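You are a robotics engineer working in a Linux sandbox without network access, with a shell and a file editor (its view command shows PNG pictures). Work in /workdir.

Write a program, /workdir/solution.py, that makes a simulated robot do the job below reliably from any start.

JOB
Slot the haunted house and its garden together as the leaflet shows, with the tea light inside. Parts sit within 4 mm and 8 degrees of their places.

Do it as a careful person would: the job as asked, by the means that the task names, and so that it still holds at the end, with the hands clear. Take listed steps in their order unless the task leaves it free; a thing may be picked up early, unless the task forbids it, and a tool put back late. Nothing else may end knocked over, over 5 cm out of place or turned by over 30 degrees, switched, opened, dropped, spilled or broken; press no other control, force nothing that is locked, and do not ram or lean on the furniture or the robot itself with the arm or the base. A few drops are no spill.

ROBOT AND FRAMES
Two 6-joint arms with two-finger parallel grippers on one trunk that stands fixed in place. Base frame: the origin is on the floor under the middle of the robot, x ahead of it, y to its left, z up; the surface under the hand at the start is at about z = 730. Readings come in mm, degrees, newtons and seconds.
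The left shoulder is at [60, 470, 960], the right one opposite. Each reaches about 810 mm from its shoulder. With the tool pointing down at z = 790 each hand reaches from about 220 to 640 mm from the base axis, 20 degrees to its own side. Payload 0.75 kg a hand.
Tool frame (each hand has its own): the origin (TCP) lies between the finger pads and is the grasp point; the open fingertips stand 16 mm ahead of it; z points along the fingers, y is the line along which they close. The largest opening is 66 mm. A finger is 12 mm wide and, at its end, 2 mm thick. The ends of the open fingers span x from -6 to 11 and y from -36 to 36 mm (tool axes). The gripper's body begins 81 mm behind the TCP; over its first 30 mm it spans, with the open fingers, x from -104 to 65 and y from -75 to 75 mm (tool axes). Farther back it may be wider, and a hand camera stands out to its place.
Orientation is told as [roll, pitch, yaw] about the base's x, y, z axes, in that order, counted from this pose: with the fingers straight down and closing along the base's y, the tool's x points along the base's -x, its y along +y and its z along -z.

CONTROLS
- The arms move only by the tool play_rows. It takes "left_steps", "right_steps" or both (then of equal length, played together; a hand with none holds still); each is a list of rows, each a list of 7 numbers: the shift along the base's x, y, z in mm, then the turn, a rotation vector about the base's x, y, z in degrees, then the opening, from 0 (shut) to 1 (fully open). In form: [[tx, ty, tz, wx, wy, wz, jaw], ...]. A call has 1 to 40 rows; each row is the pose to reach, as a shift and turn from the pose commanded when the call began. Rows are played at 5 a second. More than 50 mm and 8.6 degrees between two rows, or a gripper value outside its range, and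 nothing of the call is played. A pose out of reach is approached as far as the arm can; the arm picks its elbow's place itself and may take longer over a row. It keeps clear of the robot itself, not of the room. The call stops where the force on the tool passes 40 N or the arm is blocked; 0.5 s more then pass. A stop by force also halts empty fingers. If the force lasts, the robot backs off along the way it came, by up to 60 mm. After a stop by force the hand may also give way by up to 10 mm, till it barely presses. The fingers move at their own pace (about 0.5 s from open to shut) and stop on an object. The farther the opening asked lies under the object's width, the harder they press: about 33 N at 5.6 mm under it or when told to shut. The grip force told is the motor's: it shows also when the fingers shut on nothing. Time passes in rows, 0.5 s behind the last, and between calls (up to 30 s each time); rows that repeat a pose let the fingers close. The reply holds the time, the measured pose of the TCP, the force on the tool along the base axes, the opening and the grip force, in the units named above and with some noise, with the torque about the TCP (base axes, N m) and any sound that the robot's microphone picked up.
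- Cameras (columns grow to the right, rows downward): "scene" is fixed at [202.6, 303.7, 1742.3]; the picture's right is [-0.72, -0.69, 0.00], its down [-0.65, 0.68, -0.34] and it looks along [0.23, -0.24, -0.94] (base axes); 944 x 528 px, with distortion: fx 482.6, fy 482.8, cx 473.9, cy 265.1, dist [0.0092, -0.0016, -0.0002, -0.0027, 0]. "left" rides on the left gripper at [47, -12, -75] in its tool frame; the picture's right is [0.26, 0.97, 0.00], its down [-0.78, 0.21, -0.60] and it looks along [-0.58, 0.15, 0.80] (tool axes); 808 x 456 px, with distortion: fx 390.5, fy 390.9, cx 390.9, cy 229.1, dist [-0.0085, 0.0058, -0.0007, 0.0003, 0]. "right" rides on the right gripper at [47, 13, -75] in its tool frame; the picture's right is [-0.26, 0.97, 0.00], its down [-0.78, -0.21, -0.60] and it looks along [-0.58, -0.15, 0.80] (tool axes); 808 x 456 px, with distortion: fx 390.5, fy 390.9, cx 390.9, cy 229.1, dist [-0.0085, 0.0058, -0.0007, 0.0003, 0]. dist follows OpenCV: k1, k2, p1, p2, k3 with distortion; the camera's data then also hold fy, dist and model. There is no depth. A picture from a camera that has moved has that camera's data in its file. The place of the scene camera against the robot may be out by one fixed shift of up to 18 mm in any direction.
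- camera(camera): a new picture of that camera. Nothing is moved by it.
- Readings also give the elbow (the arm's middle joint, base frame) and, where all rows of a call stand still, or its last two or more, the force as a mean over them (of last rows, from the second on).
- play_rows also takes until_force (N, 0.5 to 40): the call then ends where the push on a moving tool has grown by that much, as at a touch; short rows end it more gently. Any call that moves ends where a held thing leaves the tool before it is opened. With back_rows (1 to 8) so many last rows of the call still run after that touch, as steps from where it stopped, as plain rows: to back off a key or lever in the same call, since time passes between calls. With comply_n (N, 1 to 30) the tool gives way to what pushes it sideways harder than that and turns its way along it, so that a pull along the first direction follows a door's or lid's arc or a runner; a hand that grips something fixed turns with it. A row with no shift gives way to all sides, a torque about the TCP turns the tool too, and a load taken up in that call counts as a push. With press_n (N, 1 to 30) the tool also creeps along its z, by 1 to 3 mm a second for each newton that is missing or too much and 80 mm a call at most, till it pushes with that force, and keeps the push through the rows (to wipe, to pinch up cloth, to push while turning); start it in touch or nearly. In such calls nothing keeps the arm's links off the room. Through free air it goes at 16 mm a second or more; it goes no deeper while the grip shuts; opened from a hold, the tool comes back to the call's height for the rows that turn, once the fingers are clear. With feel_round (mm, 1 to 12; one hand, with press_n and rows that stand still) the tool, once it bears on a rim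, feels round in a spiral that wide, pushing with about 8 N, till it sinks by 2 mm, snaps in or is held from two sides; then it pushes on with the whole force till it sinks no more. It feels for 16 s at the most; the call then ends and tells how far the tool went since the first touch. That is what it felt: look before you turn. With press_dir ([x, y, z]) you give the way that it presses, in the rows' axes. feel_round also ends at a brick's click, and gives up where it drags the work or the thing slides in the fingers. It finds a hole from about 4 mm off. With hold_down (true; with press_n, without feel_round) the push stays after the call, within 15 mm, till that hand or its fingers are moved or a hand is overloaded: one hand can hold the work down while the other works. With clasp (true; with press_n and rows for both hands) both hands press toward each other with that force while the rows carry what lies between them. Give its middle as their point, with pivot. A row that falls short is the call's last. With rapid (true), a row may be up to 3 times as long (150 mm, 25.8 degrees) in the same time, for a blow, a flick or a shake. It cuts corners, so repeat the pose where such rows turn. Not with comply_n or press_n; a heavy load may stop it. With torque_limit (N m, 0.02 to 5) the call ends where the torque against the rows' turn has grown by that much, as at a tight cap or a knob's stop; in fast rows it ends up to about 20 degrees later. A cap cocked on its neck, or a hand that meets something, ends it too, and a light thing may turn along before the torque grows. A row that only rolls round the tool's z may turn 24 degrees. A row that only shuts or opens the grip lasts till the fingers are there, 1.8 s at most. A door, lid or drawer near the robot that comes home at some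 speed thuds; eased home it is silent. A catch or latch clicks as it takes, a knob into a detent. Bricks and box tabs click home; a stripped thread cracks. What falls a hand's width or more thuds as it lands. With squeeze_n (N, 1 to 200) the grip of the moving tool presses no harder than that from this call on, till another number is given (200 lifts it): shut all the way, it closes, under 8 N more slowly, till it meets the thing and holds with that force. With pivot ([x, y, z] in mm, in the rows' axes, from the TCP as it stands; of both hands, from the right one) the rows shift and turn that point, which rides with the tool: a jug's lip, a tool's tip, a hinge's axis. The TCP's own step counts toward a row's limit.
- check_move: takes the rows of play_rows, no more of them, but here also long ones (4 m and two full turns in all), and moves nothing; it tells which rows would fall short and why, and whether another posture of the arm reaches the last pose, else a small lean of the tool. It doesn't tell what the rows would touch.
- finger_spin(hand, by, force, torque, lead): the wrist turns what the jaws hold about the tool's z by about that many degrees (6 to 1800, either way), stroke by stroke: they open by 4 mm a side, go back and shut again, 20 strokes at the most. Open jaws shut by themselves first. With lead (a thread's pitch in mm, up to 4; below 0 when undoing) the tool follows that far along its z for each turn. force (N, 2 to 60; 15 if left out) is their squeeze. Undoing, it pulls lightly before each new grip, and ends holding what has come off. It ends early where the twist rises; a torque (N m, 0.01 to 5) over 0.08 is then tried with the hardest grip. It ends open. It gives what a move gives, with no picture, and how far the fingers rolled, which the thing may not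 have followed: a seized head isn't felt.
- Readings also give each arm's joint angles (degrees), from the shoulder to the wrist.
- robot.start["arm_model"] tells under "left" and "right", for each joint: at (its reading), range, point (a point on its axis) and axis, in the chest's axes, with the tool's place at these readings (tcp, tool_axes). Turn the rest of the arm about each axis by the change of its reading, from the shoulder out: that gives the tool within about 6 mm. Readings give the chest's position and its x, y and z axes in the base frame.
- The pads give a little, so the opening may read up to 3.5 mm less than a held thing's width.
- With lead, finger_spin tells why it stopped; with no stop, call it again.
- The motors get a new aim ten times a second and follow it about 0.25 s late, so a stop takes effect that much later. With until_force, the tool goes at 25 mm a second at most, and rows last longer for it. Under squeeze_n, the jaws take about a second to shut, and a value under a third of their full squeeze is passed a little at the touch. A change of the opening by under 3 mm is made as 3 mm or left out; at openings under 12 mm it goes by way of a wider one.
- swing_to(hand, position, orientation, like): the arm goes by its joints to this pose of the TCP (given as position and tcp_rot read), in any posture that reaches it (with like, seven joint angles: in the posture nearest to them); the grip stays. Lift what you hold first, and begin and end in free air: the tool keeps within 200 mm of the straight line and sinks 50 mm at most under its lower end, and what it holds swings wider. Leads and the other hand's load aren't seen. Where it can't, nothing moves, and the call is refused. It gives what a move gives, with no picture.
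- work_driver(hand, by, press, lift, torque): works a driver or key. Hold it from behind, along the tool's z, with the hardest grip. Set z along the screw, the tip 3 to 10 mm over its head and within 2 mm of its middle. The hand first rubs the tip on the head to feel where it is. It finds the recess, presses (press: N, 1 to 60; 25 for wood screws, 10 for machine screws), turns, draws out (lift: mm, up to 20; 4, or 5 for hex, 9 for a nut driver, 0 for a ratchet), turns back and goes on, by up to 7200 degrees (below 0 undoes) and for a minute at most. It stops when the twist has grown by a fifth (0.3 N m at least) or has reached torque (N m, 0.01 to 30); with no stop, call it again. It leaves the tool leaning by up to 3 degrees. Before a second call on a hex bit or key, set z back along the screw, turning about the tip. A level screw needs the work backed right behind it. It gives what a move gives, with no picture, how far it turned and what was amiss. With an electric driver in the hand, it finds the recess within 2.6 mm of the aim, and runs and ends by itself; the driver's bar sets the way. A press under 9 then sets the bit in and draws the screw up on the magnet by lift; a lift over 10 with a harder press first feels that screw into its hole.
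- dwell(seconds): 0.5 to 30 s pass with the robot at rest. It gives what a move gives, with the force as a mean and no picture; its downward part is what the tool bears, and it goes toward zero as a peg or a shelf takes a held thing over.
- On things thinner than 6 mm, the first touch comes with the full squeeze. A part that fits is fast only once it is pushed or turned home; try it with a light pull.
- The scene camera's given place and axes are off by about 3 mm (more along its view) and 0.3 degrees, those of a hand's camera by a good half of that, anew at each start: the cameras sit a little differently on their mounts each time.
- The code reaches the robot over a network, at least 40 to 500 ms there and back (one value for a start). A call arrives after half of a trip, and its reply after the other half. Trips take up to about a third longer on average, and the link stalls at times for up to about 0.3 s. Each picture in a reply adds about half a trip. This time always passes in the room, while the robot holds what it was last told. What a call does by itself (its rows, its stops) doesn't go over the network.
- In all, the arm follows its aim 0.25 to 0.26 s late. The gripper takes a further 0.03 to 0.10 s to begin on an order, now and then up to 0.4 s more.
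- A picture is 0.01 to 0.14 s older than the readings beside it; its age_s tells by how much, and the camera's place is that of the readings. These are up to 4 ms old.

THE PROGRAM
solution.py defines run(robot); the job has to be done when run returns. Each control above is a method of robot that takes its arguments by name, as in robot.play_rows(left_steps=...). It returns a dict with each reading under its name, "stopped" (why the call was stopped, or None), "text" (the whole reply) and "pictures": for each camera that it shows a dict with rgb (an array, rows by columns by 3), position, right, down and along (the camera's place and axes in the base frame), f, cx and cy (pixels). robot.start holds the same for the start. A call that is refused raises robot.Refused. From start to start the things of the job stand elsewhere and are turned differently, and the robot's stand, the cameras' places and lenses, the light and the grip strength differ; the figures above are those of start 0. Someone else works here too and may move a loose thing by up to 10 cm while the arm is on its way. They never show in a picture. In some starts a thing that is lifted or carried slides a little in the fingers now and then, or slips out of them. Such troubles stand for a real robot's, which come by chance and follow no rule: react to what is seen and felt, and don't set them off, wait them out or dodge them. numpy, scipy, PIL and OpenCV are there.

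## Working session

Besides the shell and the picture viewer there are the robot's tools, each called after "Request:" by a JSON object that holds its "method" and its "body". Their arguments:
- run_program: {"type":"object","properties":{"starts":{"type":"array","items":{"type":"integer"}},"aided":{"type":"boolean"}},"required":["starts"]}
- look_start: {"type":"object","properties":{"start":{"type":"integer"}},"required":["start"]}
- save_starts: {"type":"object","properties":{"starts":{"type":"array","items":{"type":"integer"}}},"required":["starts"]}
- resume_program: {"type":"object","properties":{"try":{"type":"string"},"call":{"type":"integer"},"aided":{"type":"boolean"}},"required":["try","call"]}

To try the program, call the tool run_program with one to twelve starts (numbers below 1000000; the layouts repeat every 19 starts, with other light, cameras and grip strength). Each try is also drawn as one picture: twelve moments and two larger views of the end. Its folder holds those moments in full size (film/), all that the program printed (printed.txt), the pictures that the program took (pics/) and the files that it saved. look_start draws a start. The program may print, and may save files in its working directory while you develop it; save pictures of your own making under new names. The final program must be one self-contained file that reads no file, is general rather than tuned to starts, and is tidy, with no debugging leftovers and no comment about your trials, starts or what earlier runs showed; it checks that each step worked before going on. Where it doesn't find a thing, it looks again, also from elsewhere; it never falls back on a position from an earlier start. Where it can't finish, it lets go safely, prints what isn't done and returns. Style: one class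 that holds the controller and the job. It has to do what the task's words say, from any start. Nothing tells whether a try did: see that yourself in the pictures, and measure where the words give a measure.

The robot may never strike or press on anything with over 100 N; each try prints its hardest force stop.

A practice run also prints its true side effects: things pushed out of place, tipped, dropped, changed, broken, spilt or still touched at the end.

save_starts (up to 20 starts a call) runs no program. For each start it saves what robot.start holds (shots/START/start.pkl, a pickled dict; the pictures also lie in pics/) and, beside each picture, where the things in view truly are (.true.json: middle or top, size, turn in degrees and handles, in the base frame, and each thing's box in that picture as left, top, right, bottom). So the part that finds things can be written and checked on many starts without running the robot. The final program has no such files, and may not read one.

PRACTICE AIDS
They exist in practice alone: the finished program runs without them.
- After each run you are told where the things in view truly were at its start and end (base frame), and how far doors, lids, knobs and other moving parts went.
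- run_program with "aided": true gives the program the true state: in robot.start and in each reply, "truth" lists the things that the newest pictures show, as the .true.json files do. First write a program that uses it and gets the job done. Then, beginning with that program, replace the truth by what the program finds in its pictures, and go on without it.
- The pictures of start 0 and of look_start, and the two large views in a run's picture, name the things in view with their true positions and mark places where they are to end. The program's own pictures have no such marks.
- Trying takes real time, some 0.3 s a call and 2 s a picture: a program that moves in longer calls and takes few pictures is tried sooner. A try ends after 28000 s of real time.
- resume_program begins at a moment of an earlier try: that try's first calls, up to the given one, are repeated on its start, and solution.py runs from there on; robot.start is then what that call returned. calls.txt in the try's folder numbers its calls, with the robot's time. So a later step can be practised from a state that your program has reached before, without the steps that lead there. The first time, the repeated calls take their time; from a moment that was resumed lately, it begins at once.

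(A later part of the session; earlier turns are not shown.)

```bash
cd /workdir; ls runs/032_start96 | head -20; ls dev; cat dev/tr.sh; W=230 dev/tr.sh 032_start101 "check_work" | head -90
```

```text
calls.txt
film
film.png
ov
pics
printed.txt
snap
solution.py
trace.txt
__pycache__
an1.py
an2.py
build.py
cal0.py
cal1.py
cardfit.py
carve.py
conf.json
ctl.py
dbg.py
drive.py
ed.py
eng0.py
exp1.py
exp2.py
exp3.py
exp4.py
exp5.py
expsum.py
fric.py
gfit.py
gov.py
hook.py
job.py
kin.py
meas.py
mont.py
nests.py
nests2.py
off.py
ov.py
pecks.py
pfit.py
pic.py
planoff.py
plot.py
rect.py
sf2.py
sf3.py
sf4.py
sf5.py
sf6.py
short.sh
showlog.py
solidfit.py
sum.sh
t1.py
tight.py
tr.sh
util.py
#!/bin/bash
# tr.sh RUN from-pattern [to-pattern] : condensed trace
sed 's/  */ /g;s/\[ /[/g;s/ \]/]/g;s/^ [0-9]* //' /workdir/runs/$1/trace.txt | sed -n "/$2/,${3:+/}${3:-\$}${3:+/}p" | grep -v "${HIDE:- f [lr] \|> aim_at\|> inspect\|> let_go\|> grip\|> park\|> work_down\|^ File\| OFF \| grip [lr]}" | cut -c1-${W:-170}
c625 > check_work
c632 M149 ok [180, 181] 3267/0.86 | roof 294/0.93 158/0.87 [-1.2 3.1 -0.3 -0.3 -0.3 -0.3] | base 532/0.91 522/0.94 [0.4 0.1 -0.1 -0. 0.1 0.1]
c632 M150 BAD [180, 181] 2813/0.75 | roof 129/0.43 44/0.23 [-0. -0. 0. -0. -0. -0.] | base 532/0.91 510/0.93 [0. 0. 0. 0. -0. -0.]
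c632 M151 ok [180, 181] 3140/0.81 | roof 294/0.93 146/0.81 [-1.2 -1.7 -0.4 -0.3 -0.3 -0.3] | base 532/0.84 517/0.91 [0.4 0.1 -0.1 -0. 0.1 0.1]
c632 M152 BAD [180, 181] 2739/0.74 | roof 99/0.34 42/0.21 [0. 0. 0. -0. -0. -0.] | base 533/0.91 511/0.93 [0. 0. 0. 0. -0. -0.]
c632 M153 ok [180, 181] 3039/0.77 | roof 288/0.90 140/0.78 [-1.1 -6.6 -0.5 -0.2 -0.3 -0.3] | base 532/0.83 515/0.90 [0.4 0.1 -0.1 -0. 0. 0.1]
c632 M154 BAD [180, 181] 2631/0.73 | roof 67/0.27 33/0.16 [0. 0. 0. -0. -0. -0.] | base 532/0.91 513/0.94 [0. 0. 0. 0. -0. -0.]
c632 M155 BAD [180, 181] 2783/0.67 | roof 101/0.33 54/0.36 [-0. -0. 0. -0. -0. -0.] | base 532/0.82 522/0.89 [0. 0. 0. 0. -0. -0.]
c632 M156 ok [180, 181] 3248/0.86 | fence 54/0.76 55/0.70 [-0.1 -0.4 -0.4 -0.1 0. -0.2] | base 532/0.91 515/0.94 [0. -0. 0. 0. 0. 0.]
c632 M157 ok [180, 181] 3243/0.86 | fence 88/1.00 62/0.78 [-0.1 0.4 -0.5 3.2 -0. -0.2] | base 532/0.91 510/0.94 [0. -0. 0. -0. 0. -0.]
c632 M158 ok [180, 181] 3269/0.86 | ghost 74/0.89 40/0.89 [-0.4 0.1 -0.1 -0.4 -0.4 -0.3] | base 531/0.91 522/0.94 [-0. 0. -0. -0. 0. 0.]
c632 M159 ok [180, 181] 3251/0.86 | pumpkin 90/0.80 47/0.67 [-0.1 0. -0.1 0.4 0.1 0.3] | base 532/0.91 510/0.94 [0. 0. -0. -0. 0. 0.]
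c632 M160 ok [180, 181] 3250/0.86 | gravestone 0/0.00 66/0.88 [0.1 0.1 -0. -0.1 0. -0.3] | base 532/0.91 513/0.94 [-0. 0. 0. 0. -0. -0.]
c632 M161 ok [180, 181] 3253/0.86 | gravestone 66/0.86 57/0.78 [-0. -0.1 0.1 0.3 0. 0.1] | base 532/0.91 508/0.93 [0. -0. 0. -0. 0. 0.]
c632 M162 ok [180, 181] 3254/0.86 | brown tree 140/0.88 79/0.89 [-0.3 -0.2 0.6 0.4 -0.5 -0.2] | base 533/0.91 511/0.94 [-0. -0. 0. 0. 0. -0.]
c632 M163 ok [180, 181] 3245/0.86 | black tree 127/0.92 43/0.93 [0.1 -0. 0.5 -0. -0.3 -0.5] | base 533/0.91 510/0.94 [0. 0. -0. -0. -0. -0.]
c632 M164 ok [180, 181] 3246/0.86 | cap 51/0.96 31/0.89 [1.5 0.9 -0.8 -0.6 0.4 -0.6] | base 533/0.91 510/0.93 [-0. 0. 0. 0. 0. 0.]
c632 M165 BAD [180, 181] 3256/0.86 | tower 5/1.00 0/0.00 [0. 0. 0. 0. -0. 0.] | base 533/0.91 510/0.94 [0. 0. 0. 0. 0. -0.]
c634 M166 ok [182] 775/0.85 | tower 155/0.97 [1.2 -0.5 0. -0.8 0.2 0.2] | base 215/0.84 [0.5 0.1 0.2 0. -0.1 -0.]
c634 M167 ok [180, 181] 3260/0.86 | bat 79/0.92 78/0.84 [0.4 0.3 -0.4 -0.3 -0.3 0.] | base 532/0.91 517/0.94 [-0.5 -0.1 -0.2 -0.1 0.1 0.]
c634 M168 ok [180, 181] 3250/0.86 | roof 294/0.93 153/0.84 [0. 0. -0. -0. -0. 0.] | base 533/0.91 509/0.94 [0. -0. 0. -0. -0. -0.]
c637 M169 ok [183] 931/0.72 | roof 233/0.88 [-0.1 0.2 -0.1 -0.2 -0. -0.1] | base 135/0.69 [-0.2 -0.1 0.3 -0.1 -0.3 -0.1]
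c637 M170 ok [183] 1003/0.78 | roof 216/0.77 [-0. 5.1 -0.1 0.2 -0.4 0.2] | base 136/0.74 [-0.3 -0.1 0.3 -0.1 -0.3 -0.1]
c637 M171 ok [183] 867/0.67 | roof 170/0.66 [-0.5 -4.9 0.2 -0.9 0.5 -0.5] | base 137/0.68 [-0.2 -0.2 0.4 -0. -0.2 -0.]
c637 M172 BAD [183] 727/0.60 | roof 60/0.22 [-0. 0. 0. 0. -0. 0.] | base 131/0.77 [0. 0. -0. 0. 0. -0.]
c637 M173 BAD [183] 727/0.53 | roof 61/0.29 [0. 0. 0. 0. -0. 0.] | base 136/0.68 [0. 0. -0. 0. 0. -0.]
c637 M174 BAD [183] 673/0.57 | roof 49/0.17 [0. 0. 0. 0. -0. 0.] | base 127/0.76 [0. 0. -0. 0. 0. -0.]
c637 M175 BAD [183] 724/0.51 | roof 55/0.24 [0. -0. 0. 0. -0. 0.] | base 137/0.65 [0. 0. -0. 0. 0. -0.]
c637 M176 ok [183] 1033/0.81 | roof 240/0.88 [-0.1 0.1 0. -0.4 0.3 -0.3] | base 135/0.76 [0. -0.1 0. 0. 0. 0.]
c637 TASK 5 roof cpu 129
c637 > set_part roof
c637 > keep_track roof
c639 M177 ok [184] 965/0.81 | roof 235/0.94 [-0.4 0.5 -0.3 0.3 0. -0.] | base 266/0.75 [-0.2 0.4 -0.3 0. -0. -0.]
c639 M178 ok [184] 870/0.74 | roof 164/0.68 [-0.4 4.3 0.3 1. 0. 0.] | base 267/0.83 [-0.2 0.4 -0.2 -0. 0. -0.]
c639 M179 ok [184] 800/0.62 | roof 144/0.54 [-0.5 -2.2 -0.7 -2.6 0.1 0.2] | base 267/0.70 [-0.2 0.4 -0.3 0. -0. 0.]
c639 M180 BAD [184] 681/0.65 | roof 90/0.39 [0. 0. 0. -0. 0. 0.] | base 267/0.77 [0. -0. 0. 0. 0. -0.]
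c639 M181 BAD [184] 772/0.55 | roof 106/0.39 [0. -0. 0. -0. 0. 0.] | base 267/0.69 [0. -0. 0. 0. 0. -0.]
c639 M182 BAD [184] 638/0.68 | roof 88/0.39 [0. -0. 0. -0. 0. 0.] | base 244/0.87 [0. -0. 0. 0. 0. -0.]
c639 M183 BAD [184] 754/0.54 | roof 107/0.41 [0. 0. 0. -0. 0. 0.] | base 266/0.70 [0. -0. 0. 0. 0. -0.]
c639 M184 ok [184] 963/0.80 | roof 236/0.94 [-0. -0. 0. 0. 0. 0.] | base 266/0.73 [0. -0. -0. -0. 0. -0.]
c639 > advance roof roof
c639 PLAN roof left straight inf tcp [0. 2. 74.] dir [0. 0. -1.]
c639 ! advance no grasp takes the roof to its place
c639 > recover roof
c644 > keep_track roof
c646 M185 ok [185] 978/0.82 | roof 258/0.97 [0. -0.1 0.4 -0. -0. 0.1] | base 242/0.75 [0. 0. 0.3 -0. 0. 0.]
c646 M186 ok [185] 819/0.72 | roof 147/0.62 [0.1 3.6 0.8 1.1 0. -0.] | base 241/0.80 [0. 0. 0.3 -0.1 0. 0.]
c646 M187 ok [185] 800/0.63 | roof 149/0.53 [0. -3.2 0.1 -2.4 -0.1 0.1] | base 240/0.74 [0. 0. 0.3 0. 0. 0.]
c646 M188 BAD [185] 705/0.66 | roof 94/0.39 [0. 0. 0. -0. -0. -0.] | base 240/0.78 [0. 0. 0. 0. -0. 0.]
c646 M189 BAD [185] 763/0.58 | roof 112/0.40 [0. 0. 0. -0. -0. -0.] | base 241/0.87 [0. 0. 0. 0. -0. 0.]
c646 M190 BAD [185] 604/0.67 | roof 86/0.38 [0. -0. 0. -0. -0. -0.] | base 206/0.87 [0. 0. 0. 0. -0. 0.]
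c646 M191 BAD [185] 744/0.54 | roof 99/0.35 [0. -0. 0. -0. -0. -0.] | base 241/0.87 [0. 0. 0. 0. -0. 0.]
c646 M192 ok [185] 981/0.83 | roof 258/0.97 [0. -0. 0. -0. -0. -0.] | base 242/0.75 [0. 0. -0. -0. -0. -0.]
c646 > advance roof roof
c646 PLAN roof left straight inf tcp [0. 2. 74.] dir [0. 0. -1.]
c646 ! advance no grasp takes the roof to its place
c646 > recover roof
c650 > keep_track roof
c652 M193 ok [186] 1015/0.84 | roof 247/0.96 [0.2 0.1 -0.3 -0. 0. -0.] | base 265/0.78 [0.2 0. -0.2 0. 0. 0.]
c652 M194 ok [186] 856/0.74 | roof 142/0.63 [0.2 3.7 0.2 1.1 0.1 -0.] | base 266/0.86 [0.2 0. -0.1 -0.1 0. -0.]
c652 M195 ok [186] 826/0.63 | roof 144/0.54 [0.2 -3.1 -0.6 -2.4 -0. -0.3] | base 265/0.71 [0.2 0. -0.2 0.1 -0. -0.]
c652 M196 BAD [186] 716/0.66 | roof 88/0.38 [-0. 0. 0. 0. -0. 0.] | base 265/0.79 [0. 0. 0. 0. 0. -0.]
c652 M197 BAD [186] 796/0.57 | roof 100/0.36 [0. 0. 0. 0. -0. 0.] | base 266/0.78 [0. 0. 0. 0. 0. -0.]
c652 M198 BAD [186] 634/0.67 | roof 76/0.35 [-0. -0. 0. 0. -0. 0.] | base 235/0.87 [0. 0. 0. 0. 0. -0.]
c652 M199 BAD [186] 780/0.55 | roof 95/0.34 [-0. 0. 0. 0. -0. 0.] | base 266/0.78 [0. 0. 0. 0. 0. -0.]
c652 M200 ok [186] 1016/0.83 | roof 247/0.96 [-0. 0. -0. -0. 0. 0.] | base 265/0.77 [0. -0. 0. -0. 0. -0.]
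c652 > advance roof roof
c652 PLAN roof left straight inf tcp [0. 2. 74.] dir [0. 0. -1.]
c652 ! advance no grasp takes the roof to its place
c652 > recover roof
c656 > keep_track roof
c658 M201 ok [187] 899/0.85 | roof 212/0.96 [-0.2 -0.1 0.1 0. 0. 0.] | base 235/0.76 [-0.1 -0.1 0.1 -0. 0. 0.1]
c658 M202 BAD [187] 663/0.69 | roof 92/0.41 [0. 0. -0. -0. 0. -0.] | base 234/0.85 [0. 0. 0. -0. 0. -0.]
c658 M203 ok [187] 747/0.66 | roof 125/0.55 [-0.1 -2.7 -0.5 -2.9 0.1 0.] | base 220/0.87 [-0.1 -0.1 0.1 0. 0. 0.1]
c658 M204 BAD [187] 610/0.69 | roof 92/0.42 [0. 0. 0. -0. 0. -0.] | base 200/0.87 [0. 0. 0. -0. 0. -0.]
c658 M205 BAD [187] 731/0.62 | roof 100/0.43 [0. 0. 0. -0. 0. -0.] | base 221/0.87 [0. 0. 0. -0. 0. -0.]
c658 M206 BAD [187] 590/0.68 | roof 76/0.34 [0. 0. 0. -0. 0. -0.] | base 190/0.86 [0. 0. 0. -0. 0. -0.]
c658 M207 BAD [187] 726/0.59 | roof 95/0.40 [0. 0. 0. -0. 0. -0.] | base 220/0.87 [0. 0. 0. -0. 0. -0.]
c658 M208 ok [187] 907/0.87 | roof 212/0.96 [-0. 0. -0. -0. -0. 0.] | base 234/0.76 [0. -0. -0. -0. 0. -0.]
c658 > advance roof roof
c658 PLAN roof left straight inf tcp [0. 2. 74.] dir [0. 0. -1.]
c658 ! advance no grasp takes the roof to its place
```

```bash
cd /workdir; for r in 101 96; do echo == $r; grep -a "TASK\|roof [0-9]" runs/032_start$r/trace.txt | sed 's/  */ /g;s/\[ /[/g' | sed -n '/TASK 6/,$p' | grep -av BAD | cut -c1-190 | head -48; done
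```

```text
== 101
 735 c304 TASK 6 bat cpu 58
 775 c320 M68 ok [91, 92] 656/0.92 | roof 161/0.94 182/0.91 [-0.8 0.1 0. -0.1 -0.1 -0.1] | base 231/1.00 19/1.00 [-0.7 0.4 -0.3 -0.4 -0.6 0.1]
 775 c320 M69 ok [91, 92] 505/0.74 | roof 44/0.25 184/0.91 [-1. 0.1 0.5 0.2 -0. -0.1] | base 191/0.96 19/0.90 [-0.8 0.1 -0.6 -0.3 -0.8 0.2]
 775 c320 M70 ok [91, 92] 490/0.69 | roof 52/0.30 169/0.89 [-0.7 0.2 0.1 -0.1 -0.1 0.2] | base 237/0.94 0/0.00 [-0.5 0.5 0.4 -0.1 -0.2 -0.1]
 775 c320 M72 ok [91, 92] 459/0.60 | roof 43/0.23 157/0.91 [-0.6 1.3 -0.2 0.3 -0.2 0.5] | base 237/0.92 0/0.00 [-0.5 0.6 0.4 -0.2 -0.2 -0.1]
 775 c320 M74 ok [91, 92] 450/0.54 | roof 37/0.20 161/0.91 [-0.2 2.2 -1.2 0.5 -0.2 0.7] | base 237/0.90 0/0.00 [-0.4 0.7 0.4 -0.3 -0.1 -0.2]
 775 c320 M75 ok [91, 92] 758/0.90 | bat 38/0.72 65/0.79 [-0.6 -0.2 1.2 0.1 0.1 -0.2] | roof 161/0.94 185/0.92 [-0. 0. 0. 0. 0. -0.] | base 232/1.00 19/1.00 [-0.1 0. -0.1 -0.1 -0.2 0.1]
 790 c326 M76 ok [93, 94] 535/0.90 | roof 123/0.92 174/0.89 [0.7 -0.4 0.2 -0.1 -0.2 0.1] | base 156/1.00 19/1.00 [0.1 -0.2 0.4 0.1 0.1 0. ]
 790 c326 M77 ok [93, 94] 433/0.70 | roof 36/0.25 176/0.88 [1.7 1.1 -5.4 -0.4 0.2 0.1] | base 148/0.94 17/0.94 [0.5 -1.7 -4. -1. 0. 0. ]
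 790 c326 M78 ok [93, 94] 408/0.67 | roof 26/0.20 166/0.86 [0.9 -0.4 -0.1 -0.1 -0.4 0.4] | base 166/0.91 7/1.00 [0.2 -0.3 0.2 0.1 0.1 0. ]
 790 c326 M79 ok [93, 94] 323/0.54 | roof 12/0.10 160/0.78 [-0. -1.3 0.8 0.5 0.4 -0.7] | base 122/0.81 7/0.37 [0.1 -0.2 0.3 0.1 0.1 0. ]
 790 c326 M83 ok [93, 94] 622/0.89 | bat 38/0.86 44/0.71 [-0.2 0.2 0.2 0.2 0.3 0. ] | roof 125/0.93 175/0.89 [0. 0. -0. 0.1 0. 0. ] | base 156/0.99 19/1.00 [-0.1 -0. -0. -0. 0. 0. ]
 800 c330 TASK 7 tower cpu 66
 868 c355 TASK 8 cap cpu 69
 937 c380 TASK 9 black tree cpu 71
 1004 c406 TASK 10 brown tree cpu 75
 1102 c444 TASK 11 gravestone cpu 79
 1167 c470 TASK 12 gravestone cpu 83
 1231 c495 TASK 13 pumpkin cpu 86
 1297 c520 TASK 14 ghost cpu 90
 1355 c544 TASK 15 fence cpu 95
 1451 c576 TASK 16 fence cpu 101
 1585 c632 M149 ok [180, 181] 3267/0.86 | roof 294/0.93 158/0.87 [-1.2 3.1 -0.3 -0.3 -0.3 -0.3] | base 532/0.91 522/0.94 [0.4 0.1 -0.1 -0. 0.1 0.1]
 1585 c632 M151 ok [180, 181] 3140/0.81 | roof 294/0.93 146/0.81 [-1.2 -1.7 -0.4 -0.3 -0.3 -0.3] | base 532/0.84 517/0.91 [0.4 0.1 -0.1 -0. 0.1 0.1]
 1585 c632 M153 ok [180, 181] 3039/0.77 | roof 288/0.90 140/0.78 [-1.1 -6.6 -0.5 -0.2 -0.3 -0.3] | base 532/0.83 515/0.90 [0.4 0.1 -0.1 -0. 0. 0.1]
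 1600 c634 M168 ok [180, 181] 3250/0.86 | roof 294/0.93 153/0.84 [0. 0. -0. -0. -0. 0.] | base 533/0.91 509/0.94 [0. -0. 0. -0. -0. -0.]
 1610 c637 M169 ok [183] 931/0.72 | roof 233/0.88 [-0.1 0.2 -0.1 -0.2 -0. -0.1] | base 135/0.69 [-0.2 -0.1 0.3 -0.1 -0.3 -0.1]
 1610 c637 M170 ok [183] 1003/0.78 | roof 216/0.77 [-0. 5.1 -0.1 0.2 -0.4 0.2] | base 136/0.74 [-0.3 -0.1 0.3 -0.1 -0.3 -0.1]
 1610 c637 M171 ok [183] 867/0.67 | roof 170/0.66 [-0.5 -4.9 0.2 -0.9 0.5 -0.5] | base 137/0.68 [-0.2 -0.2 0.4 -0. -0.2 -0. ]
 1610 c637 M176 ok [183] 1033/0.81 | roof 240/0.88 [-0.1 0.1 0. -0.4 0.3 -0.3] | base 135/0.76 [0. -0.1 0. 0. 0. 0. ]
 1610 c637 TASK 5 roof cpu 129
 1617 c639 M177 ok [184] 965/0.81 | roof 235/0.94 [-0.4 0.5 -0.3 0.3 0. -0. ] | base 266/0.75 [-0.2 0.4 -0.3 0. -0. -0. ]
 1617 c639 M178 ok [184] 870/0.74 | roof 164/0.68 [-0.4 4.3 0.3 1. 0. 0. ] | base 267/0.83 [-0.2 0.4 -0.2 -0. 0. -0. ]
 1617 c639 M179 ok [184] 800/0.62 | roof 144/0.54 [-0.5 -2.2 -0.7 -2.6 0.1 0.2] | base 267/0.70 [-0.2 0.4 -0.3 0. -0. 0. ]
 1617 c639 M184 ok [184] 963/0.80 | roof 236/0.94 [-0. -0. 0. 0. 0. 0.] | base 266/0.73 [0. -0. -0. -0. 0. -0.]
 1628 c646 M185 ok [185] 978/0.82 | roof 258/0.97 [0. -0.1 0.4 -0. -0. 0.1] | base 242/0.75 [0. 0. 0.3 -0. 0. 0. ]
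 1628 c646 M186 ok [185] 819/0.72 | roof 147/0.62 [0.1 3.6 0.8 1.1 0. -0. ] | base 241/0.80 [0. 0. 0.3 -0.1 0. 0. ]
 1628 c646 M187 ok [185] 800/0.63 | roof 149/0.53 [0. -3.2 0.1 -2.4 -0.1 0.1] | base 240/0.74 [0. 0. 0.3 0. 0. 0. ]
 1628 c646 M192 ok [185] 981/0.83 | roof 258/0.97 [0. -0. 0. -0. -0. -0.] | base 242/0.75 [0. 0. -0. -0. -0. -0.]
 1638 c652 M193 ok [186] 1015/0.84 | roof 247/0.96 [0.2 0.1 -0.3 -0. 0. -0. ] | base 265/0.78 [0.2 0. -0.2 0. 0. 0. ]
 1638 c652 M194 ok [186] 856/0.74 | roof 142/0.63 [0.2 3.7 0.2 1.1 0.1 -0. ] | base 266/0.86 [0.2 0. -0.1 -0.1 0. -0. ]
 1638 c652 M195 ok [186] 826/0.63 | roof 144/0.54 [0.2 -3.1 -0.6 -2.4 -0. -0.3] | base 265/0.71 [0.2 0. -0.2 0.1 -0. -0. ]
 1638 c652 M200 ok [186] 1016/0.83 | roof 247/0.96 [-0. 0. -0. -0. 0. 0.] | base 265/0.77 [0. -0. 0. -0. 0. -0.]
 1649 c658 M201 ok [187] 899/0.85 | roof 212/0.96 [-0.2 -0.1 0.1 0. 0. 0. ] | base 235/0.76 [-0.1 -0.1 0.1 -0. 0. 0.1]
 1649 c658 M203 ok [187] 747/0.66 | roof 125/0.55 [-0.1 -2.7 -0.5 -2.9 0.1 0. ] | base 220/0.87 [-0.1 -0.1 0.1 0. 0. 0.1]
 1649 c658 M208 ok [187] 907/0.87 | roof 212/0.96 [-0. 0. -0. -0. -0. 0.] | base 234/0.76 [0. -0. -0. -0. 0. -0.]
== 96
 574 c221 TASK 6 bat cpu 59
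 616 c237 M53 ok [75, 76] 734/0.93 | roof 54/1.00 152/0.85 [0.8 -0.7 0.1 -0.3 -0. -0.6] | base 384/0.98 86/1.00 [-0.5 0.5 -0. 0.2 0.1 -0.2]
 616 c237 M54 ok [75, 76] 712/0.89 | roof 30/0.57 156/0.82 [0.7 3.4 0.4 -0.5 0.1 -0.6] | base 382/0.98 86/1.00 [-0.5 0.4 0.2 0.3 0. -0.2]
 616 c237 M55 ok [75, 76] 689/0.88 | roof 24/0.45 144/0.84 [0.7 -3.7 0.5 -0.2 0.1 -0.5] | base 385/0.97 84/1.00 [-0.5 0.5 0. 0.2 0.1 -0.1]
 616 c237 M60 ok [75, 76] 825/0.92 | bat 30/0.88 71/0.91 [-0.1 -0.3 -2.5 0.2 -1.3 -0. ] | roof 54/1.00 143/0.85 [0. 0. -0.1 0.1 0.1 -0. ] | base 385/0.98 86/1.00 [0. 0. -0. -0. 0. 0.]
 633 c243 M61 ok [77, 78] 717/0.91 | roof 64/0.93 129/0.82 [-0.7 -1.7 0. -0. -0.2 0.2] | base 383/0.97 92/1.00 [0.3 -0. 0.1 0. 0.1 -0. ]
 633 c243 M62 ok [77, 78] 716/0.91 | roof 64/0.93 128/0.82 [-0.7 3.3 0. -0.1 -0.2 0.2] | base 384/0.98 92/1.00 [0.3 -0.2 0.1 0.1 0.1 -0.1]
 633 c243 M63 ok [77, 78] 636/0.81 | roof 37/0.54 96/0.58 [-0.9 -0.4 0.9 -0.4 0.3 0.2] | base 370/0.96 88/1.00 [0.3 -0.1 -0.1 0.1 0.2 -0.1]
 633 c243 M68 ok [77, 78] 796/0.91 | bat 29/0.85 57/0.93 [-0.1 -0. -0.1 -0. 0.2 -0.1] | roof 64/0.93 123/0.83 [0.1 -0. -0.1 0.1 0.1 -0. ] | base 383/0.97 93/1.00 [-0. 0. 0. 0. -0. 0.]
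 640 c248 M69 ok [79, 80] 724/0.91 | roof 67/1.00 129/0.80 [-0.3 2.9 -0.2 -0.1 -0. -0.1] | base 387/0.98 93/1.00 [-0.2 -0. -0.2 0.1 -0. -0.1]
 640 c248 M70 ok [79, 80] 648/0.78 | roof 33/0.47 89/0.46 [-0.1 1.7 -0.3 -0.7 0.2 -0.3] | base 384/0.98 93/1.00 [-0.2 0.1 -0.2 -0. -0. -0. ]
 640 c248 M71 ok [79, 80] 715/0.94 | roof 67/1.00 123/0.83 [-0.2 -2.1 -0.3 0. -0. -0.1] | base 387/0.98 92/1.00 [-0.2 0.2 -0.3 -0.1 -0. 0. ]
 640 c248 M76 ok [79, 80] 803/0.91 | bat 30/0.88 57/0.88 [0. 0. 0. 0. -0.2 0.1] | roof 67/1.00 124/0.81 [0. 0. -0.1 0.1 -0. 0. ] | base 387/0.98 90/1.00 [-0. 0.1 -0. -0.1 -0. 0. ]
 655 c253 M77 ok [81, 82] 712/0.90 | roof 66/0.97 125/0.77 [0.2 -2.2 0.3 -0.1 0. -0. ] | base 383/0.98 93/1.00 [-0. 0.1 0.1 0. 0. -0. ]
 655 c253 M78 ok [81, 82] 711/0.90 | roof 66/0.99 126/0.78 [0.1 2.8 0.3 -0.2 0. -0. ] | base 382/0.97 93/1.00 [-0. -0.1 0.1 0.1 0. -0.1]
 655 c253 M84 ok [81, 82] 799/0.90 | bat 29/0.85 56/0.93 [0.1 0. 0.1 -0. 0. 0. ] | roof 67/0.97 130/0.78 [0. 0. 0. -0. 0.1 -0. ] | base 382/0.97 91/1.00 [0. -0. -0. 0. 0. -0.]
 665 c260 M85 ok [83, 84] 715/0.92 | roof 66/0.99 130/0.80 [-0.2 1. 0.1 -0. -0.1 0. ] | base 388/0.98 88/1.00 [0. -0.1 0.2 0. -0.1 0. ]
 665 c260 M87 ok [83, 84] 675/0.86 | roof 40/0.61 120/0.76 [-0.2 1. 0.3 0.1 0. 0. ] | base 388/0.97 82/0.94 [0.1 -0.3 0.1 0.1 -0. -0.1]
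 665 c260 M92 ok [83, 84] 796/0.91 | bat 29/0.85 56/0.88 [-0.1 -0. -0.2 -0. -0. -0. ] | roof 66/0.99 125/0.84 [0.1 0. -0.1 0.1 0. 0. ] | base 388/0.98 88/1.00 [-0. 0.1 0. -0.1 -0. 0. ]
 680 c265 M93 ok [85, 86] 720/0.91 | roof 69/0.99 124/0.81 [0.3 -0.2 -0.1 0. -0.2 -0.1] | base 387/0.98 91/1.00 [-0.2 -0.3 -0. 0. 0. -0. ]
 680 c265 M94 ok [85, 86] 677/0.85 | roof 29/0.41 121/0.78 [0.3 3.7 0.1 0. 0.1 -0.1] | base 388/0.98 90/1.00 [-0.1 -0.3 0.1 0.1 -0. -0. ]
 680 c265 M95 ok [85, 86] 673/0.84 | roof 40/0.58 108/0.65 [0.1 0. 0.8 -0.1 0.2 -0.1] | base 392/0.97 88/1.00 [-0.1 -0.5 -0.1 0.2 0.1 -0.1]
 680 c265 M100 ok [85, 86] 799/0.91 | bat 29/0.85 57/0.93 [0.2 0. 0.2 0. 0.2 -0. ] | roof 69/0.99 120/0.81 [0. 0. -0.1 0.1 -0. -0. ] | base 386/0.98 91/1.00 [0. 0. 0. -0. -0. 0.]
 688 c269 TASK 7 tower cpu 74
 786 c306 TASK 8 cap cpu 82
 904 c349 TASK 9 black tree cpu 91
 963 c373 TASK 10 brown tree cpu 95
 1051 c407 TASK 11 gravestone cpu 98
 1131 c438 TASK 12 gravestone cpu 103
 1183 c462 TASK 13 pumpkin cpu 107
 1271 c498 TASK 14 ghost cpu 115
 1556 c600 TASK 15 fence cpu 129
 1624 c626 TASK 16 fence cpu 133
 1706 c658 M187 ok [196, 197] 2491/0.75 | roof 39/0.28 160/0.56 [0.6 3.4 -2.1 2. 0.1 1.1] | base 393/0.82 504/0.89 [-0.5 -0.3 0. -0.2 -0.1 -0.1]
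 1719 c660 M199 ok [198] 1032/0.78 | roof 125/0.60 [-0.6 3.1 1.1 0.2 0.1 -0.4] | base 336/0.87 [0.4 -0.4 0.1 0.1 -0. -0. ]
 1719 c660 M201 ok [198] 1144/0.85 | roof 128/0.59 [-0.6 -2.1 1.5 -1.3 0.1 -0.3] | base 340/0.87 [0.4 -0.3 0.2 0.1 -0. 0. ]
 1719 c660 M203 ok [198] 1283/0.92 | roof 209/0.97 [-0.6 -0.7 1.5 0.2 -0. -0.5] | base 341/0.91 [0.4 -0.4 0.1 0.1 -0. -0. ]
 1719 c660 M207 ok [196, 197] 2922/0.90 | roof 163/0.93 295/0.96 [0.3 0.2 -0.1 0.3 -0.1 -0. ] | base 399/0.96 503/0.89 [-0.4 0.3 -0.2 0.1 0.1 -0. ]
 1726 c662 M208 ok [199] 1116/0.88 | roof 292/0.97 [-0.2 -0.2 -0.2 -0.1 0.1 0. ] | base 270/0.84 [0.3 -0. -0. -0. -0.1 -0. ]
 1726 c662 M209 ok [199] 950/0.76 | roof 181/0.60 [-0.2 0.7 0.3 -1. 0.1 0.2] | base 271/0.84 [0.3 -0. -0. 0. -0.1 0. ]
 1726 c662 M210 ok [199] 996/0.79 | roof 177/0.58 [-0.2 -3.3 0.2 -1.2 0.1 -0.1] | base 271/0.84 [0.3 -0. -0. -0.1 -0.1 -0. ]
 1726 c662 M215 ok [199] 1115/0.88 | roof 294/0.98 [-0. -0. -0. 0. 0. 0.] | base 270/0.83 [0. -0. 0. 0. -0. -0.]
 1726 c662 TASK 5 roof cpu 155
 1732 c664 M220 ok [200] 951/0.87 | roof 246/0.96 [-0.1 -0.2 -0.1 -0.1 0.1 -0. ] | base 296/0.91 [0.2 0. 0.1 -0. -0. 0. ]
 1732 c664 M221 ok [200] 809/0.68 | roof 158/0.58 [-0.1 2.5 -0.5 2.8 -0. -0.2] | base 307/0.86 [0.2 0. 0.1 -0. -0. 0. ]
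 1732 c664 M222 ok [200] 824/0.76 | roof 185/0.74 [-0.1 -3.6 0.5 -0.9 0. -0.1] | base 294/0.91 [0.2 0. 0.1 -0.1 -0. 0. ]
 1732 c664 M227 ok [200] 955/0.87 | roof 248/0.96 [0. -0. 0. -0. -0. 0.] | base 295/0.90 [0. -0. 0. -0. 0. -0.]
 1743 c670 M228 ok [201] 1060/0.84 | roof 290/0.96 [-0. 0.4 -0.2 0.1 0. -0. ] | base 231/0.74 [-0. -0.3 -0.2 -0. -0.1 0. ]
```

View /workdir/runs/032_start96/film.png

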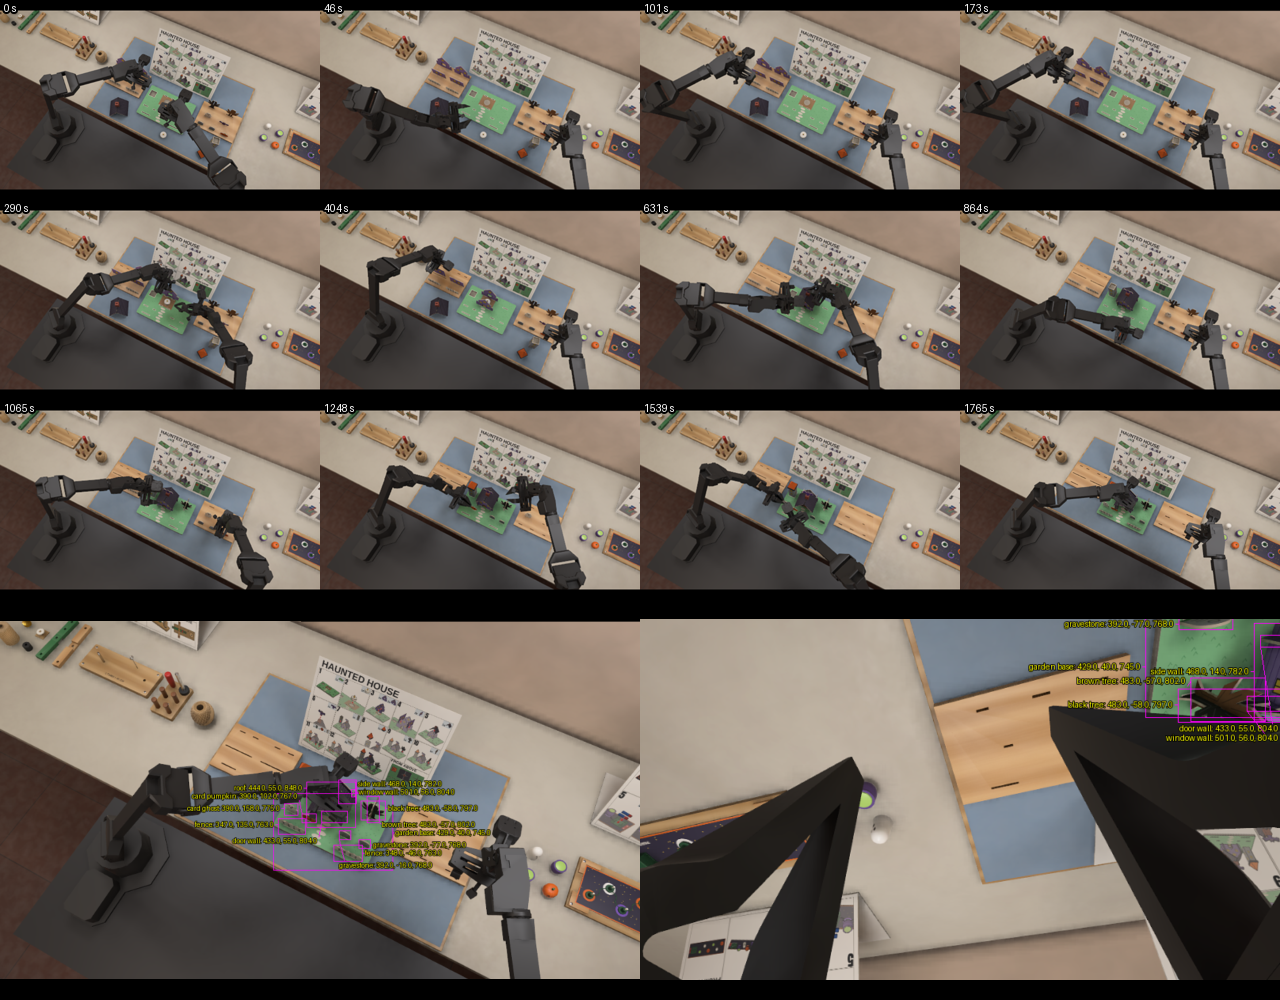

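```bash
cd /workdir; cat dev/ov.py; W=200 HIDE='> aim_at\|> inspect\|> let_go\|> grip\|> park\|> work_down\| grip [lr]' dev/tr.sh 032_start96 "TASK 7" "TASK 9" | head -150
```

```text
import sys;sys.path.insert(0,'/workdir/dev')
import cv2;from mont import mont
run,cols,scale=sys.argv[1],int(sys.argv[2]),float(sys.argv[3]);ims=[]
for n in sys.argv[4:]:
    im=cv2.imread(f'/workdir/runs/{run}/ov/%03d.jpg'%int(n))
    for k in range(0,im.shape[1],808):
        p=im[:,k:k+808].copy();cv2.putText(p,n,(5,30),0,1,(0,255,255),2);ims.append(p)
mont(ims,'/workdir/pics/g.png',cols,scale)
c269 TASK 7 tower cpu 74
c269 > set_part tower
c269 > keep_track tower
c271 f r 14 miss [-0.3 -1.1 -0.6] [-0.15 -0.05 0.21 0.09 -0.1 0.05] q [37 14 105 -2 62 139] F [1.2, 1.0, -1.2] w 66.1
c272 M102 ok [88] 287/0.94 | tower 287/0.94 [-0.6 -0.6 0.2 -0. 0. -0.]
c272 OFF tower [-122.55 -439.03 -1.35 -0.18 -0.05 10.11]
c272 > advance tower tower
c272 PLAN tower right handover 9.0 tcp [7. 0. 47.] dir [-0.77 0. -0.64]
c274 f r 24 miss [0.1 0.2 -0.5] [-0.04 0.28 -0.14 0.11 0.22 -0.32] q [-3 24 126 58 62 34] F [1.8, 0.6, 2.0] w 52.1
c275 M103 ok [89] 133/0.95 | tower 133/0.95 [-0.1 1.2 0. -0.2 0.2 0.1]
c276 f r 11 miss [-1.1 -0.5 -0.6] [-0.04 0.05 0.06 -0.25 0.04 0.15] q [5 30 127 68 55 29] F [-1.7, -0.8, 2.2] w 52.1
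c277 > lift right
c278 f r 30 miss [0.7 -0.2 -0.6] [0.01 0.1 -0.14 -0.11 -0.12 -0.05] q [5 25 127 65 57 35] F [3.5, 0.9, -3.5] w 34.7
c278 > hand_over right
c279 f l 17 miss [-0.1 -0. -1.] [0.06 0.07 0.13 -0.08 -0.08 0.14] q [26 -11 106 0 85 26] F [3.8, -2.1, 0.3] w 65.8
c280 f r 22 miss [-1. -0.8 -1.] [-0.03 -0.17 0.41 0.26 -0.08 0.04] q [49 19 77 23 41 124] F [0.3, -0.1, 0.8] w 34.7
c280 > find_in_hand right
c281 f l 14 miss [-0.1 -0.1 1.3] [0.09 -0.09 -0.03 -0.2 -0.07 0.12] q [64 10 67 -20 79 8] F [-1.4, 4.7, -2.4] w 65.8
c282 M104 ok [90] 241/0.93 | tower 241/0.93 [1.3 -0.8 0.3 0.1 0.2 -0.3]
c285 f l 32 miss [-0.5 -0.5 -1.9] [0.13 0.05 0.21 -0.12 -0.15 -0.04] q [40 4 83 38 55 106] F [0.3, -0.1, 2.2] w 51.8
c286 M105 ok [91] 215/0.98 | tower 215/0.98 [-1. 0.3 0.4 0. 0.1 0.1]
c287 f l 11 miss [1. 1.3 -1.1] [-0.17 -0.02 0.18 0.02 -0.03 -0.36] q [43 10 82 38 49 106] F [-3.3, 2.5, -1.6] w 51.8
c289 f r 2 miss [0.2 -0.4 0.5] [0.03 -0.02 -0.14 -0.44 0.2 0.38] q [49 19 77 22 41 125] F [3.1, 1.1, -0.6] w 34.7
c291 f r 22 miss [-1.4 0.7 0.5] [0.2 -0.14 0.15 -0.12 -0.18 0.07] q [47 10 82 23 46 124] F [3.6, 4.7, 0.8] w 51.8
c291 > advance tower tower
c291 PLAN tower left straight 0.8 tcp [-7. -0. 107.] dir [0.71 -0. -0.71]
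c291 > seat left tower
c291 OFF tower [141.09 -59.44 271.8 17.53 -5.83 -3.81]
c292 f l 18 miss [0.6 -1.1 -0.2] [0.08 0.13 -0.13 0.2 -0.13 -0.29] q [22 32 92 56 52 76] F [0.3, 0.0, 1.5] w 34.7
c295 f r 26 miss [-0.3 1.6 1.1] [0.05 0.06 -0.28 0.05 -0.11 0.2] q [69 55 44 -26 61 40] F [-2.5, -8.7, -0.6] w 65.8
c297 M106 ok [92, 93] 1143/0.86 | tower 115/0.99 220/0.91 [0.7 -0.7 0.3 -0.1 -0. 0.2] | base 270/0.97 144/0.73 [-0.2 0.8 0.8 0.1 -0.2 0.1]
c297 OFF tower [1.72 -0.85 21.07 -0.33 0.27 0.08]
c297 OFF tower [1.72 -0.85 21.07 -0.33 0.27 0.08]
c297 > nest left
c298 f l 33 miss [-0.7 0.8 -0.6] [-0.07 -0.09 0.33 0.21 -0.1 -0.18] q [22 34 93 58 51 73] F [-5.5, 1.8, 1.6] w 34.7
c298 at [-0.7 -0.9 -6.6 -0.1 -0. 0.1] aim [0. 0. -6. 0. 0. 0.]
c299 f l 11 miss [-0.4 0.3 2.5] [-0.03 -0.35 0.1 -0.14 0.18 0.73] q [22 35 93 59 51 72] F [-3.1, 3.3, 6.0] w 34.7
c299 at [-0.2 -1. -0.5 -0.4 -0. 0.3] aim [0. 0. -3. 0. 0. 0.]
c300 f l 2 miss [-0. -0.2 0.] [0.02 0.01 -0.02 0. -0.01 0.02] q [22 35 93 59 51 72] F [-0.1, -1.2, -0.2] w 34.7
c302 M107 ok [94, 95] 1121/0.87 | tower 115/0.98 189/0.92 [-0.1 0.2 0. 0.1 0. -0.] | base 263/0.97 136/0.81 [-0.2 -0.6 0.1 -0. -0. 0.3]
c302 OFF tower [0.34 1. 0.31 -0.2 0.17 0.04]
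c302 OFF tower [0.34 1. 0.31 -0.2 0.17 0.04]
c303 f l 2 miss [-0.7 0.3 -0.7] [-0.02 -0.02 0.23 0.2 -0.06 -0.29] q [22 35 93 59 51 73] F [-2.2, 0.8, -0.3] w 34.7
c305 f l 16 miss [0.2 0.7 -1.3] [-0.11 0.18 -0.05 0. 0.11 0.03] q [20 30 93 55 55 77] F [3.4, -0.9, -3.1] w 51.8
c306 M108 ok [96] 695/0.79 | tower 237/0.88 [-1.7 -0.3 -0.8 0.2 0.1 -0.2] | base 135/0.72 [-1. -1.2 -0.4 -0.1 0.1 -0.2]
c306 OFF tower [-0.45 1.58 -0.14 0.12 0.17 0.]
c306 OFF tower [-0.45 1.58 -0.14 0.12 0.17 0.]
c306 TASK 8 cap cpu 82
c306 > set_part cap
c306 > keep_track cap
c307 f r 22 miss [0.8 0.8 1.4] [0. -0.05 -0.29 -0.02 0.29 0.06] q [44 1 132 0 47 -24] F [-0.1, -0.1, 2.2] w 65.8
c308 M109 ok [97] 154/0.97 | cap 154/0.97 [3.3 -3.5 1.5 0.8 0.7 -0.2]
c308 OFF cap [-195.96 -411.1 -102.67 0.14 -0.21 -37.3]
c308 > advance cap cap
c308 PLAN cap right stopover 10.6 tcp [3. 0. 18.] dir [-0.09 0. -1.]
c310 f r 7 miss [-0.1 -0.1 -0.4] [0.07 -0.07 0.23 -0.19 -0.41 0.46] q [45 16 125 -1 43 -6] F [-1.6, -1.5, 1.7] w 58.8
c311 M110 ok [98] 116/0.88 | cap 116/0.88 [-0.3 0.4 -0.8 -0.1 0.2 0.1]
c312 f r 11 miss [-0.1 -0.1 -0.4] [-0.08 0.15 -0.15 0.18 0.22 -0.21] q [45 22 125 -1 38 -7] F [-0.2, 0.1, 1.5] w 58.8
c313 > lift right
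c314 f r 30 miss [0.8 0.8 0.9] [-0.02 -0.04 -0.21 0.05 0.14 -0.08] q [44 17 125 -1 43 -7] F [-0.5, -0.5, -3.9] w 42.3
c314 > stand_down right cap
c316 f r 30 miss [0.2 -1.3 -1.1] [-0.05 0.02 0.21 -0.12 -0.11 -0.13] q [63 41 84 3 51 144] F [0.8, -0.1, 0.8] w 42.3
c316 > find_in_hand right
c318 f l 24 miss [-0.3 0.1 -0.8] [0.02 0.1 0.01 0.01 -0.02 -0.06] q [33 30 118 95 49 142] F [-3.3, 1.0, 2.2] w 65.8
c319 M111 ok [99] 82/0.89 | cap 82/0.89 [0.9 1.1 -1.4 -0.5 -0.3 0.1]
c320 f r 12 miss [-0.4 -0. 4.7] [0.09 -0.57 0.02 -0.18 0.58 -0.02] q [63 42 84 3 49 145] F [-0.5, -3.0, 8.9] w 42.3
c320 at [0. -0.4 -0.3 0.1 -0.1 0.2] aim [-0. -0. -5. 0. 0. 0.]
c321 f r 2 miss [0.1 -0.3 0.2] [-0.04 0.01 -0.08 0.03 0.21 -0.05] q [63 42 84 3 49 145] F [0.8, 1.4, -0.8] w 42.3
c323 f r 11 miss [0.3 1.5 1.2] [-0. -0.05 -0.16 0.16 -0.08 -0.29] q [63 38 84 3 53 145] F [1.1, 0.2, -3.2] w 59.4
c324 M112 ok [100] 110/0.89 | cap 110/0.89 [-1.2 1.1 0.6 -0.3 -0.1 0.3]
c324 OFF cap [170.11 -199.04 -105.85 -0.25 -0.38 7.58]
c324 > keep_track cap
c326 f r 11 miss [-0.8 0.1 0.2] [0.12 -0.02 -0.01 -0.07 0.09 -0.03] q [71 38 74 -11 63 146] F [-0.4, 1.7, 2.7] w 66.1
c327 M113 ok [101] 139/0.94 | cap 139/0.94 [1.1 -2.4 1.6 0.5 -0.3 -0.4]
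c327 OFF cap [171.47 -201.29 -104.19 0.23 -0.68 7.18]
c327 > advance cap cap
c327 PLAN cap left straight 1.2 tcp [2. 0. 18.] dir [0.09 0. -1.]
c329 f r 20 miss [-0.1 -0.6 -0.4] [-0.26 -0.03 0.1 0.23 -0.02 -0.11] q [25 -11 106 0 85 26] F [3.8, 2.7, 1.8] w 66.1
c332 f l 54 miss [0. 0.8 0.7] [-0.05 -0.16 0.15 0.04 0.07 0.15] q [65 43 75 2 57 -19] F [0.5, 0.2, 1.1] w 58.8
c333 M114 ok [102] 140/0.95 | cap 140/0.95 [-0.7 0.2 -1.3 0.1 -0. -0.1]
c334 f l 11 miss [0.2 0.1 0.1] [-0.03 0.08 -0.19 0.03 0.27 0.04] q [65 47 75 2 53 -19] F [-2.1, 4.6, 1.4] w 58.8
c335 OFF cap [171.22 -200.87 -105.31 0.22 -0.66 7.2]
c335 > lift left
c336 f l 30 miss [0. -0.7 0.8] [0.04 -0.02 -0.14 -0.05 0.07 0.09] q [65 44 74 2 57 -19] F [1.4, -1.3, -2.8] w 42.3
c336 > seat left cap
c336 OFF cap [171.79 -200.8 -74.47 0.28 -0.73 7.22]
c337 f l 22 miss [0.5 -1.1 0.8] [0.08 0.06 -0.25 -0.03 0.02 -0.15] q [36 37 67 4 74 -56] F [0.1, -0.9, 2.0] w 42.3
c338 f r 25 miss [-0.5 2.1 1.6] [0.1 0.11 -0.43 -0. -0.03 0.06] q [72 43 66 -61 51 16] F [-2.3, -6.4, 0.4] w 66.1
c340 M115 ok [103, 104] 862/0.89 | cap 109/0.90 82/0.94 [0.5 0.5 -1.3 -0.2 0.6 0.1] | tower 101/0.95 185/0.80 [1.2 -0.8 0.3 0.1 -0.4 -0.1] | base 115/1.00 109/1.00 [0.6 0.3 0.1 0.3 -0.1 0.]
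c340 OFF cap [0.03 1.26 19.23 -0.32 1.1 -0.19]
c340 OFF cap [0.03 1.26 19.23 -0.32 1.1 -0.19]
c340 > nest left
c341 f l 33 miss [-0. 0.6 0.7] [-0. -0.17 0.16 -0.15 -0.06 0.28] q [35 37 70 5 69 -57] F [-3.9, 1.9, 0.2] w 42.3
c341 at [-0.7 0. -5.3 0.1 0.1 0.2] aim [0. 0. -6. 0. 0. 0.]
c342 f l 11 miss [0.1 -1.3 2.9] [0.04 -0.23 -0.15 0.2 0.09 0.3] q [35 37 71 5 69 -57] F [1.4, -0.5, 9.5] w 42.3
c342 at [1.4 0.1 -0.1 0.1 -0.3 0.3] aim [0. 0. -3. 0. 0. 0.]
c343 f l 2 miss [-0. 0.1 -0.] [-0.04 -0.05 0.1 0.09 -0.09 -0.08] q [35 37 71 5 69 -57] F [1.2, -1.7, -0.4] w 42.3
c345 M116 ok [105, 106] 797/0.93 | cap 102/0.85 84/0.98 [-0.1 0. -0. -0. 0.8 0.1] | tower 86/0.91 147/0.98 [0.5 0.3 0.1 -0. -0. 0.] | base 117/1.00 105/1.00 [0.3 0.4 -0.1 -0.1 0. 0.]
c345 OFF cap [0.05 -0.16 -0.41 -0.01 0.51 0.33]
c345 OFF cap [0.05 -0.16 -0.41 -0.01 0.51 0.33]
c346 f l 2 miss [0. -0.7 0.4] [0.09 0. -0.09 -0.07 -0.01 0.07] q [35 37 71 5 69 -57] F [2.0, -1.0, 0.0] w 42.3
c348 f l 11 miss [0.6 0.3 0.4] [-0.02 -0.01 -0.06 -0.09 -0. -0.02] q [35 35 68 5 73 -56] F [0.2, -1.1, -2.6] w 59.4
c349 M117 ok [107] 416/0.98 | cap 113/0.95 [-0.3 -1.3 0.4 -0. 0. 0.1] | base 107/1.00 [-1.4 -0.6 -0.2 -0.2 0.2 0.1]
c349 OFF cap [1.15 -1.41 0.36 -0.04 0.14 0.05]
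c349 OFF cap [1.15 -0.34 0.29 0.06 0.28 0.27]
c349 TASK 9 black tree cpu 91
```

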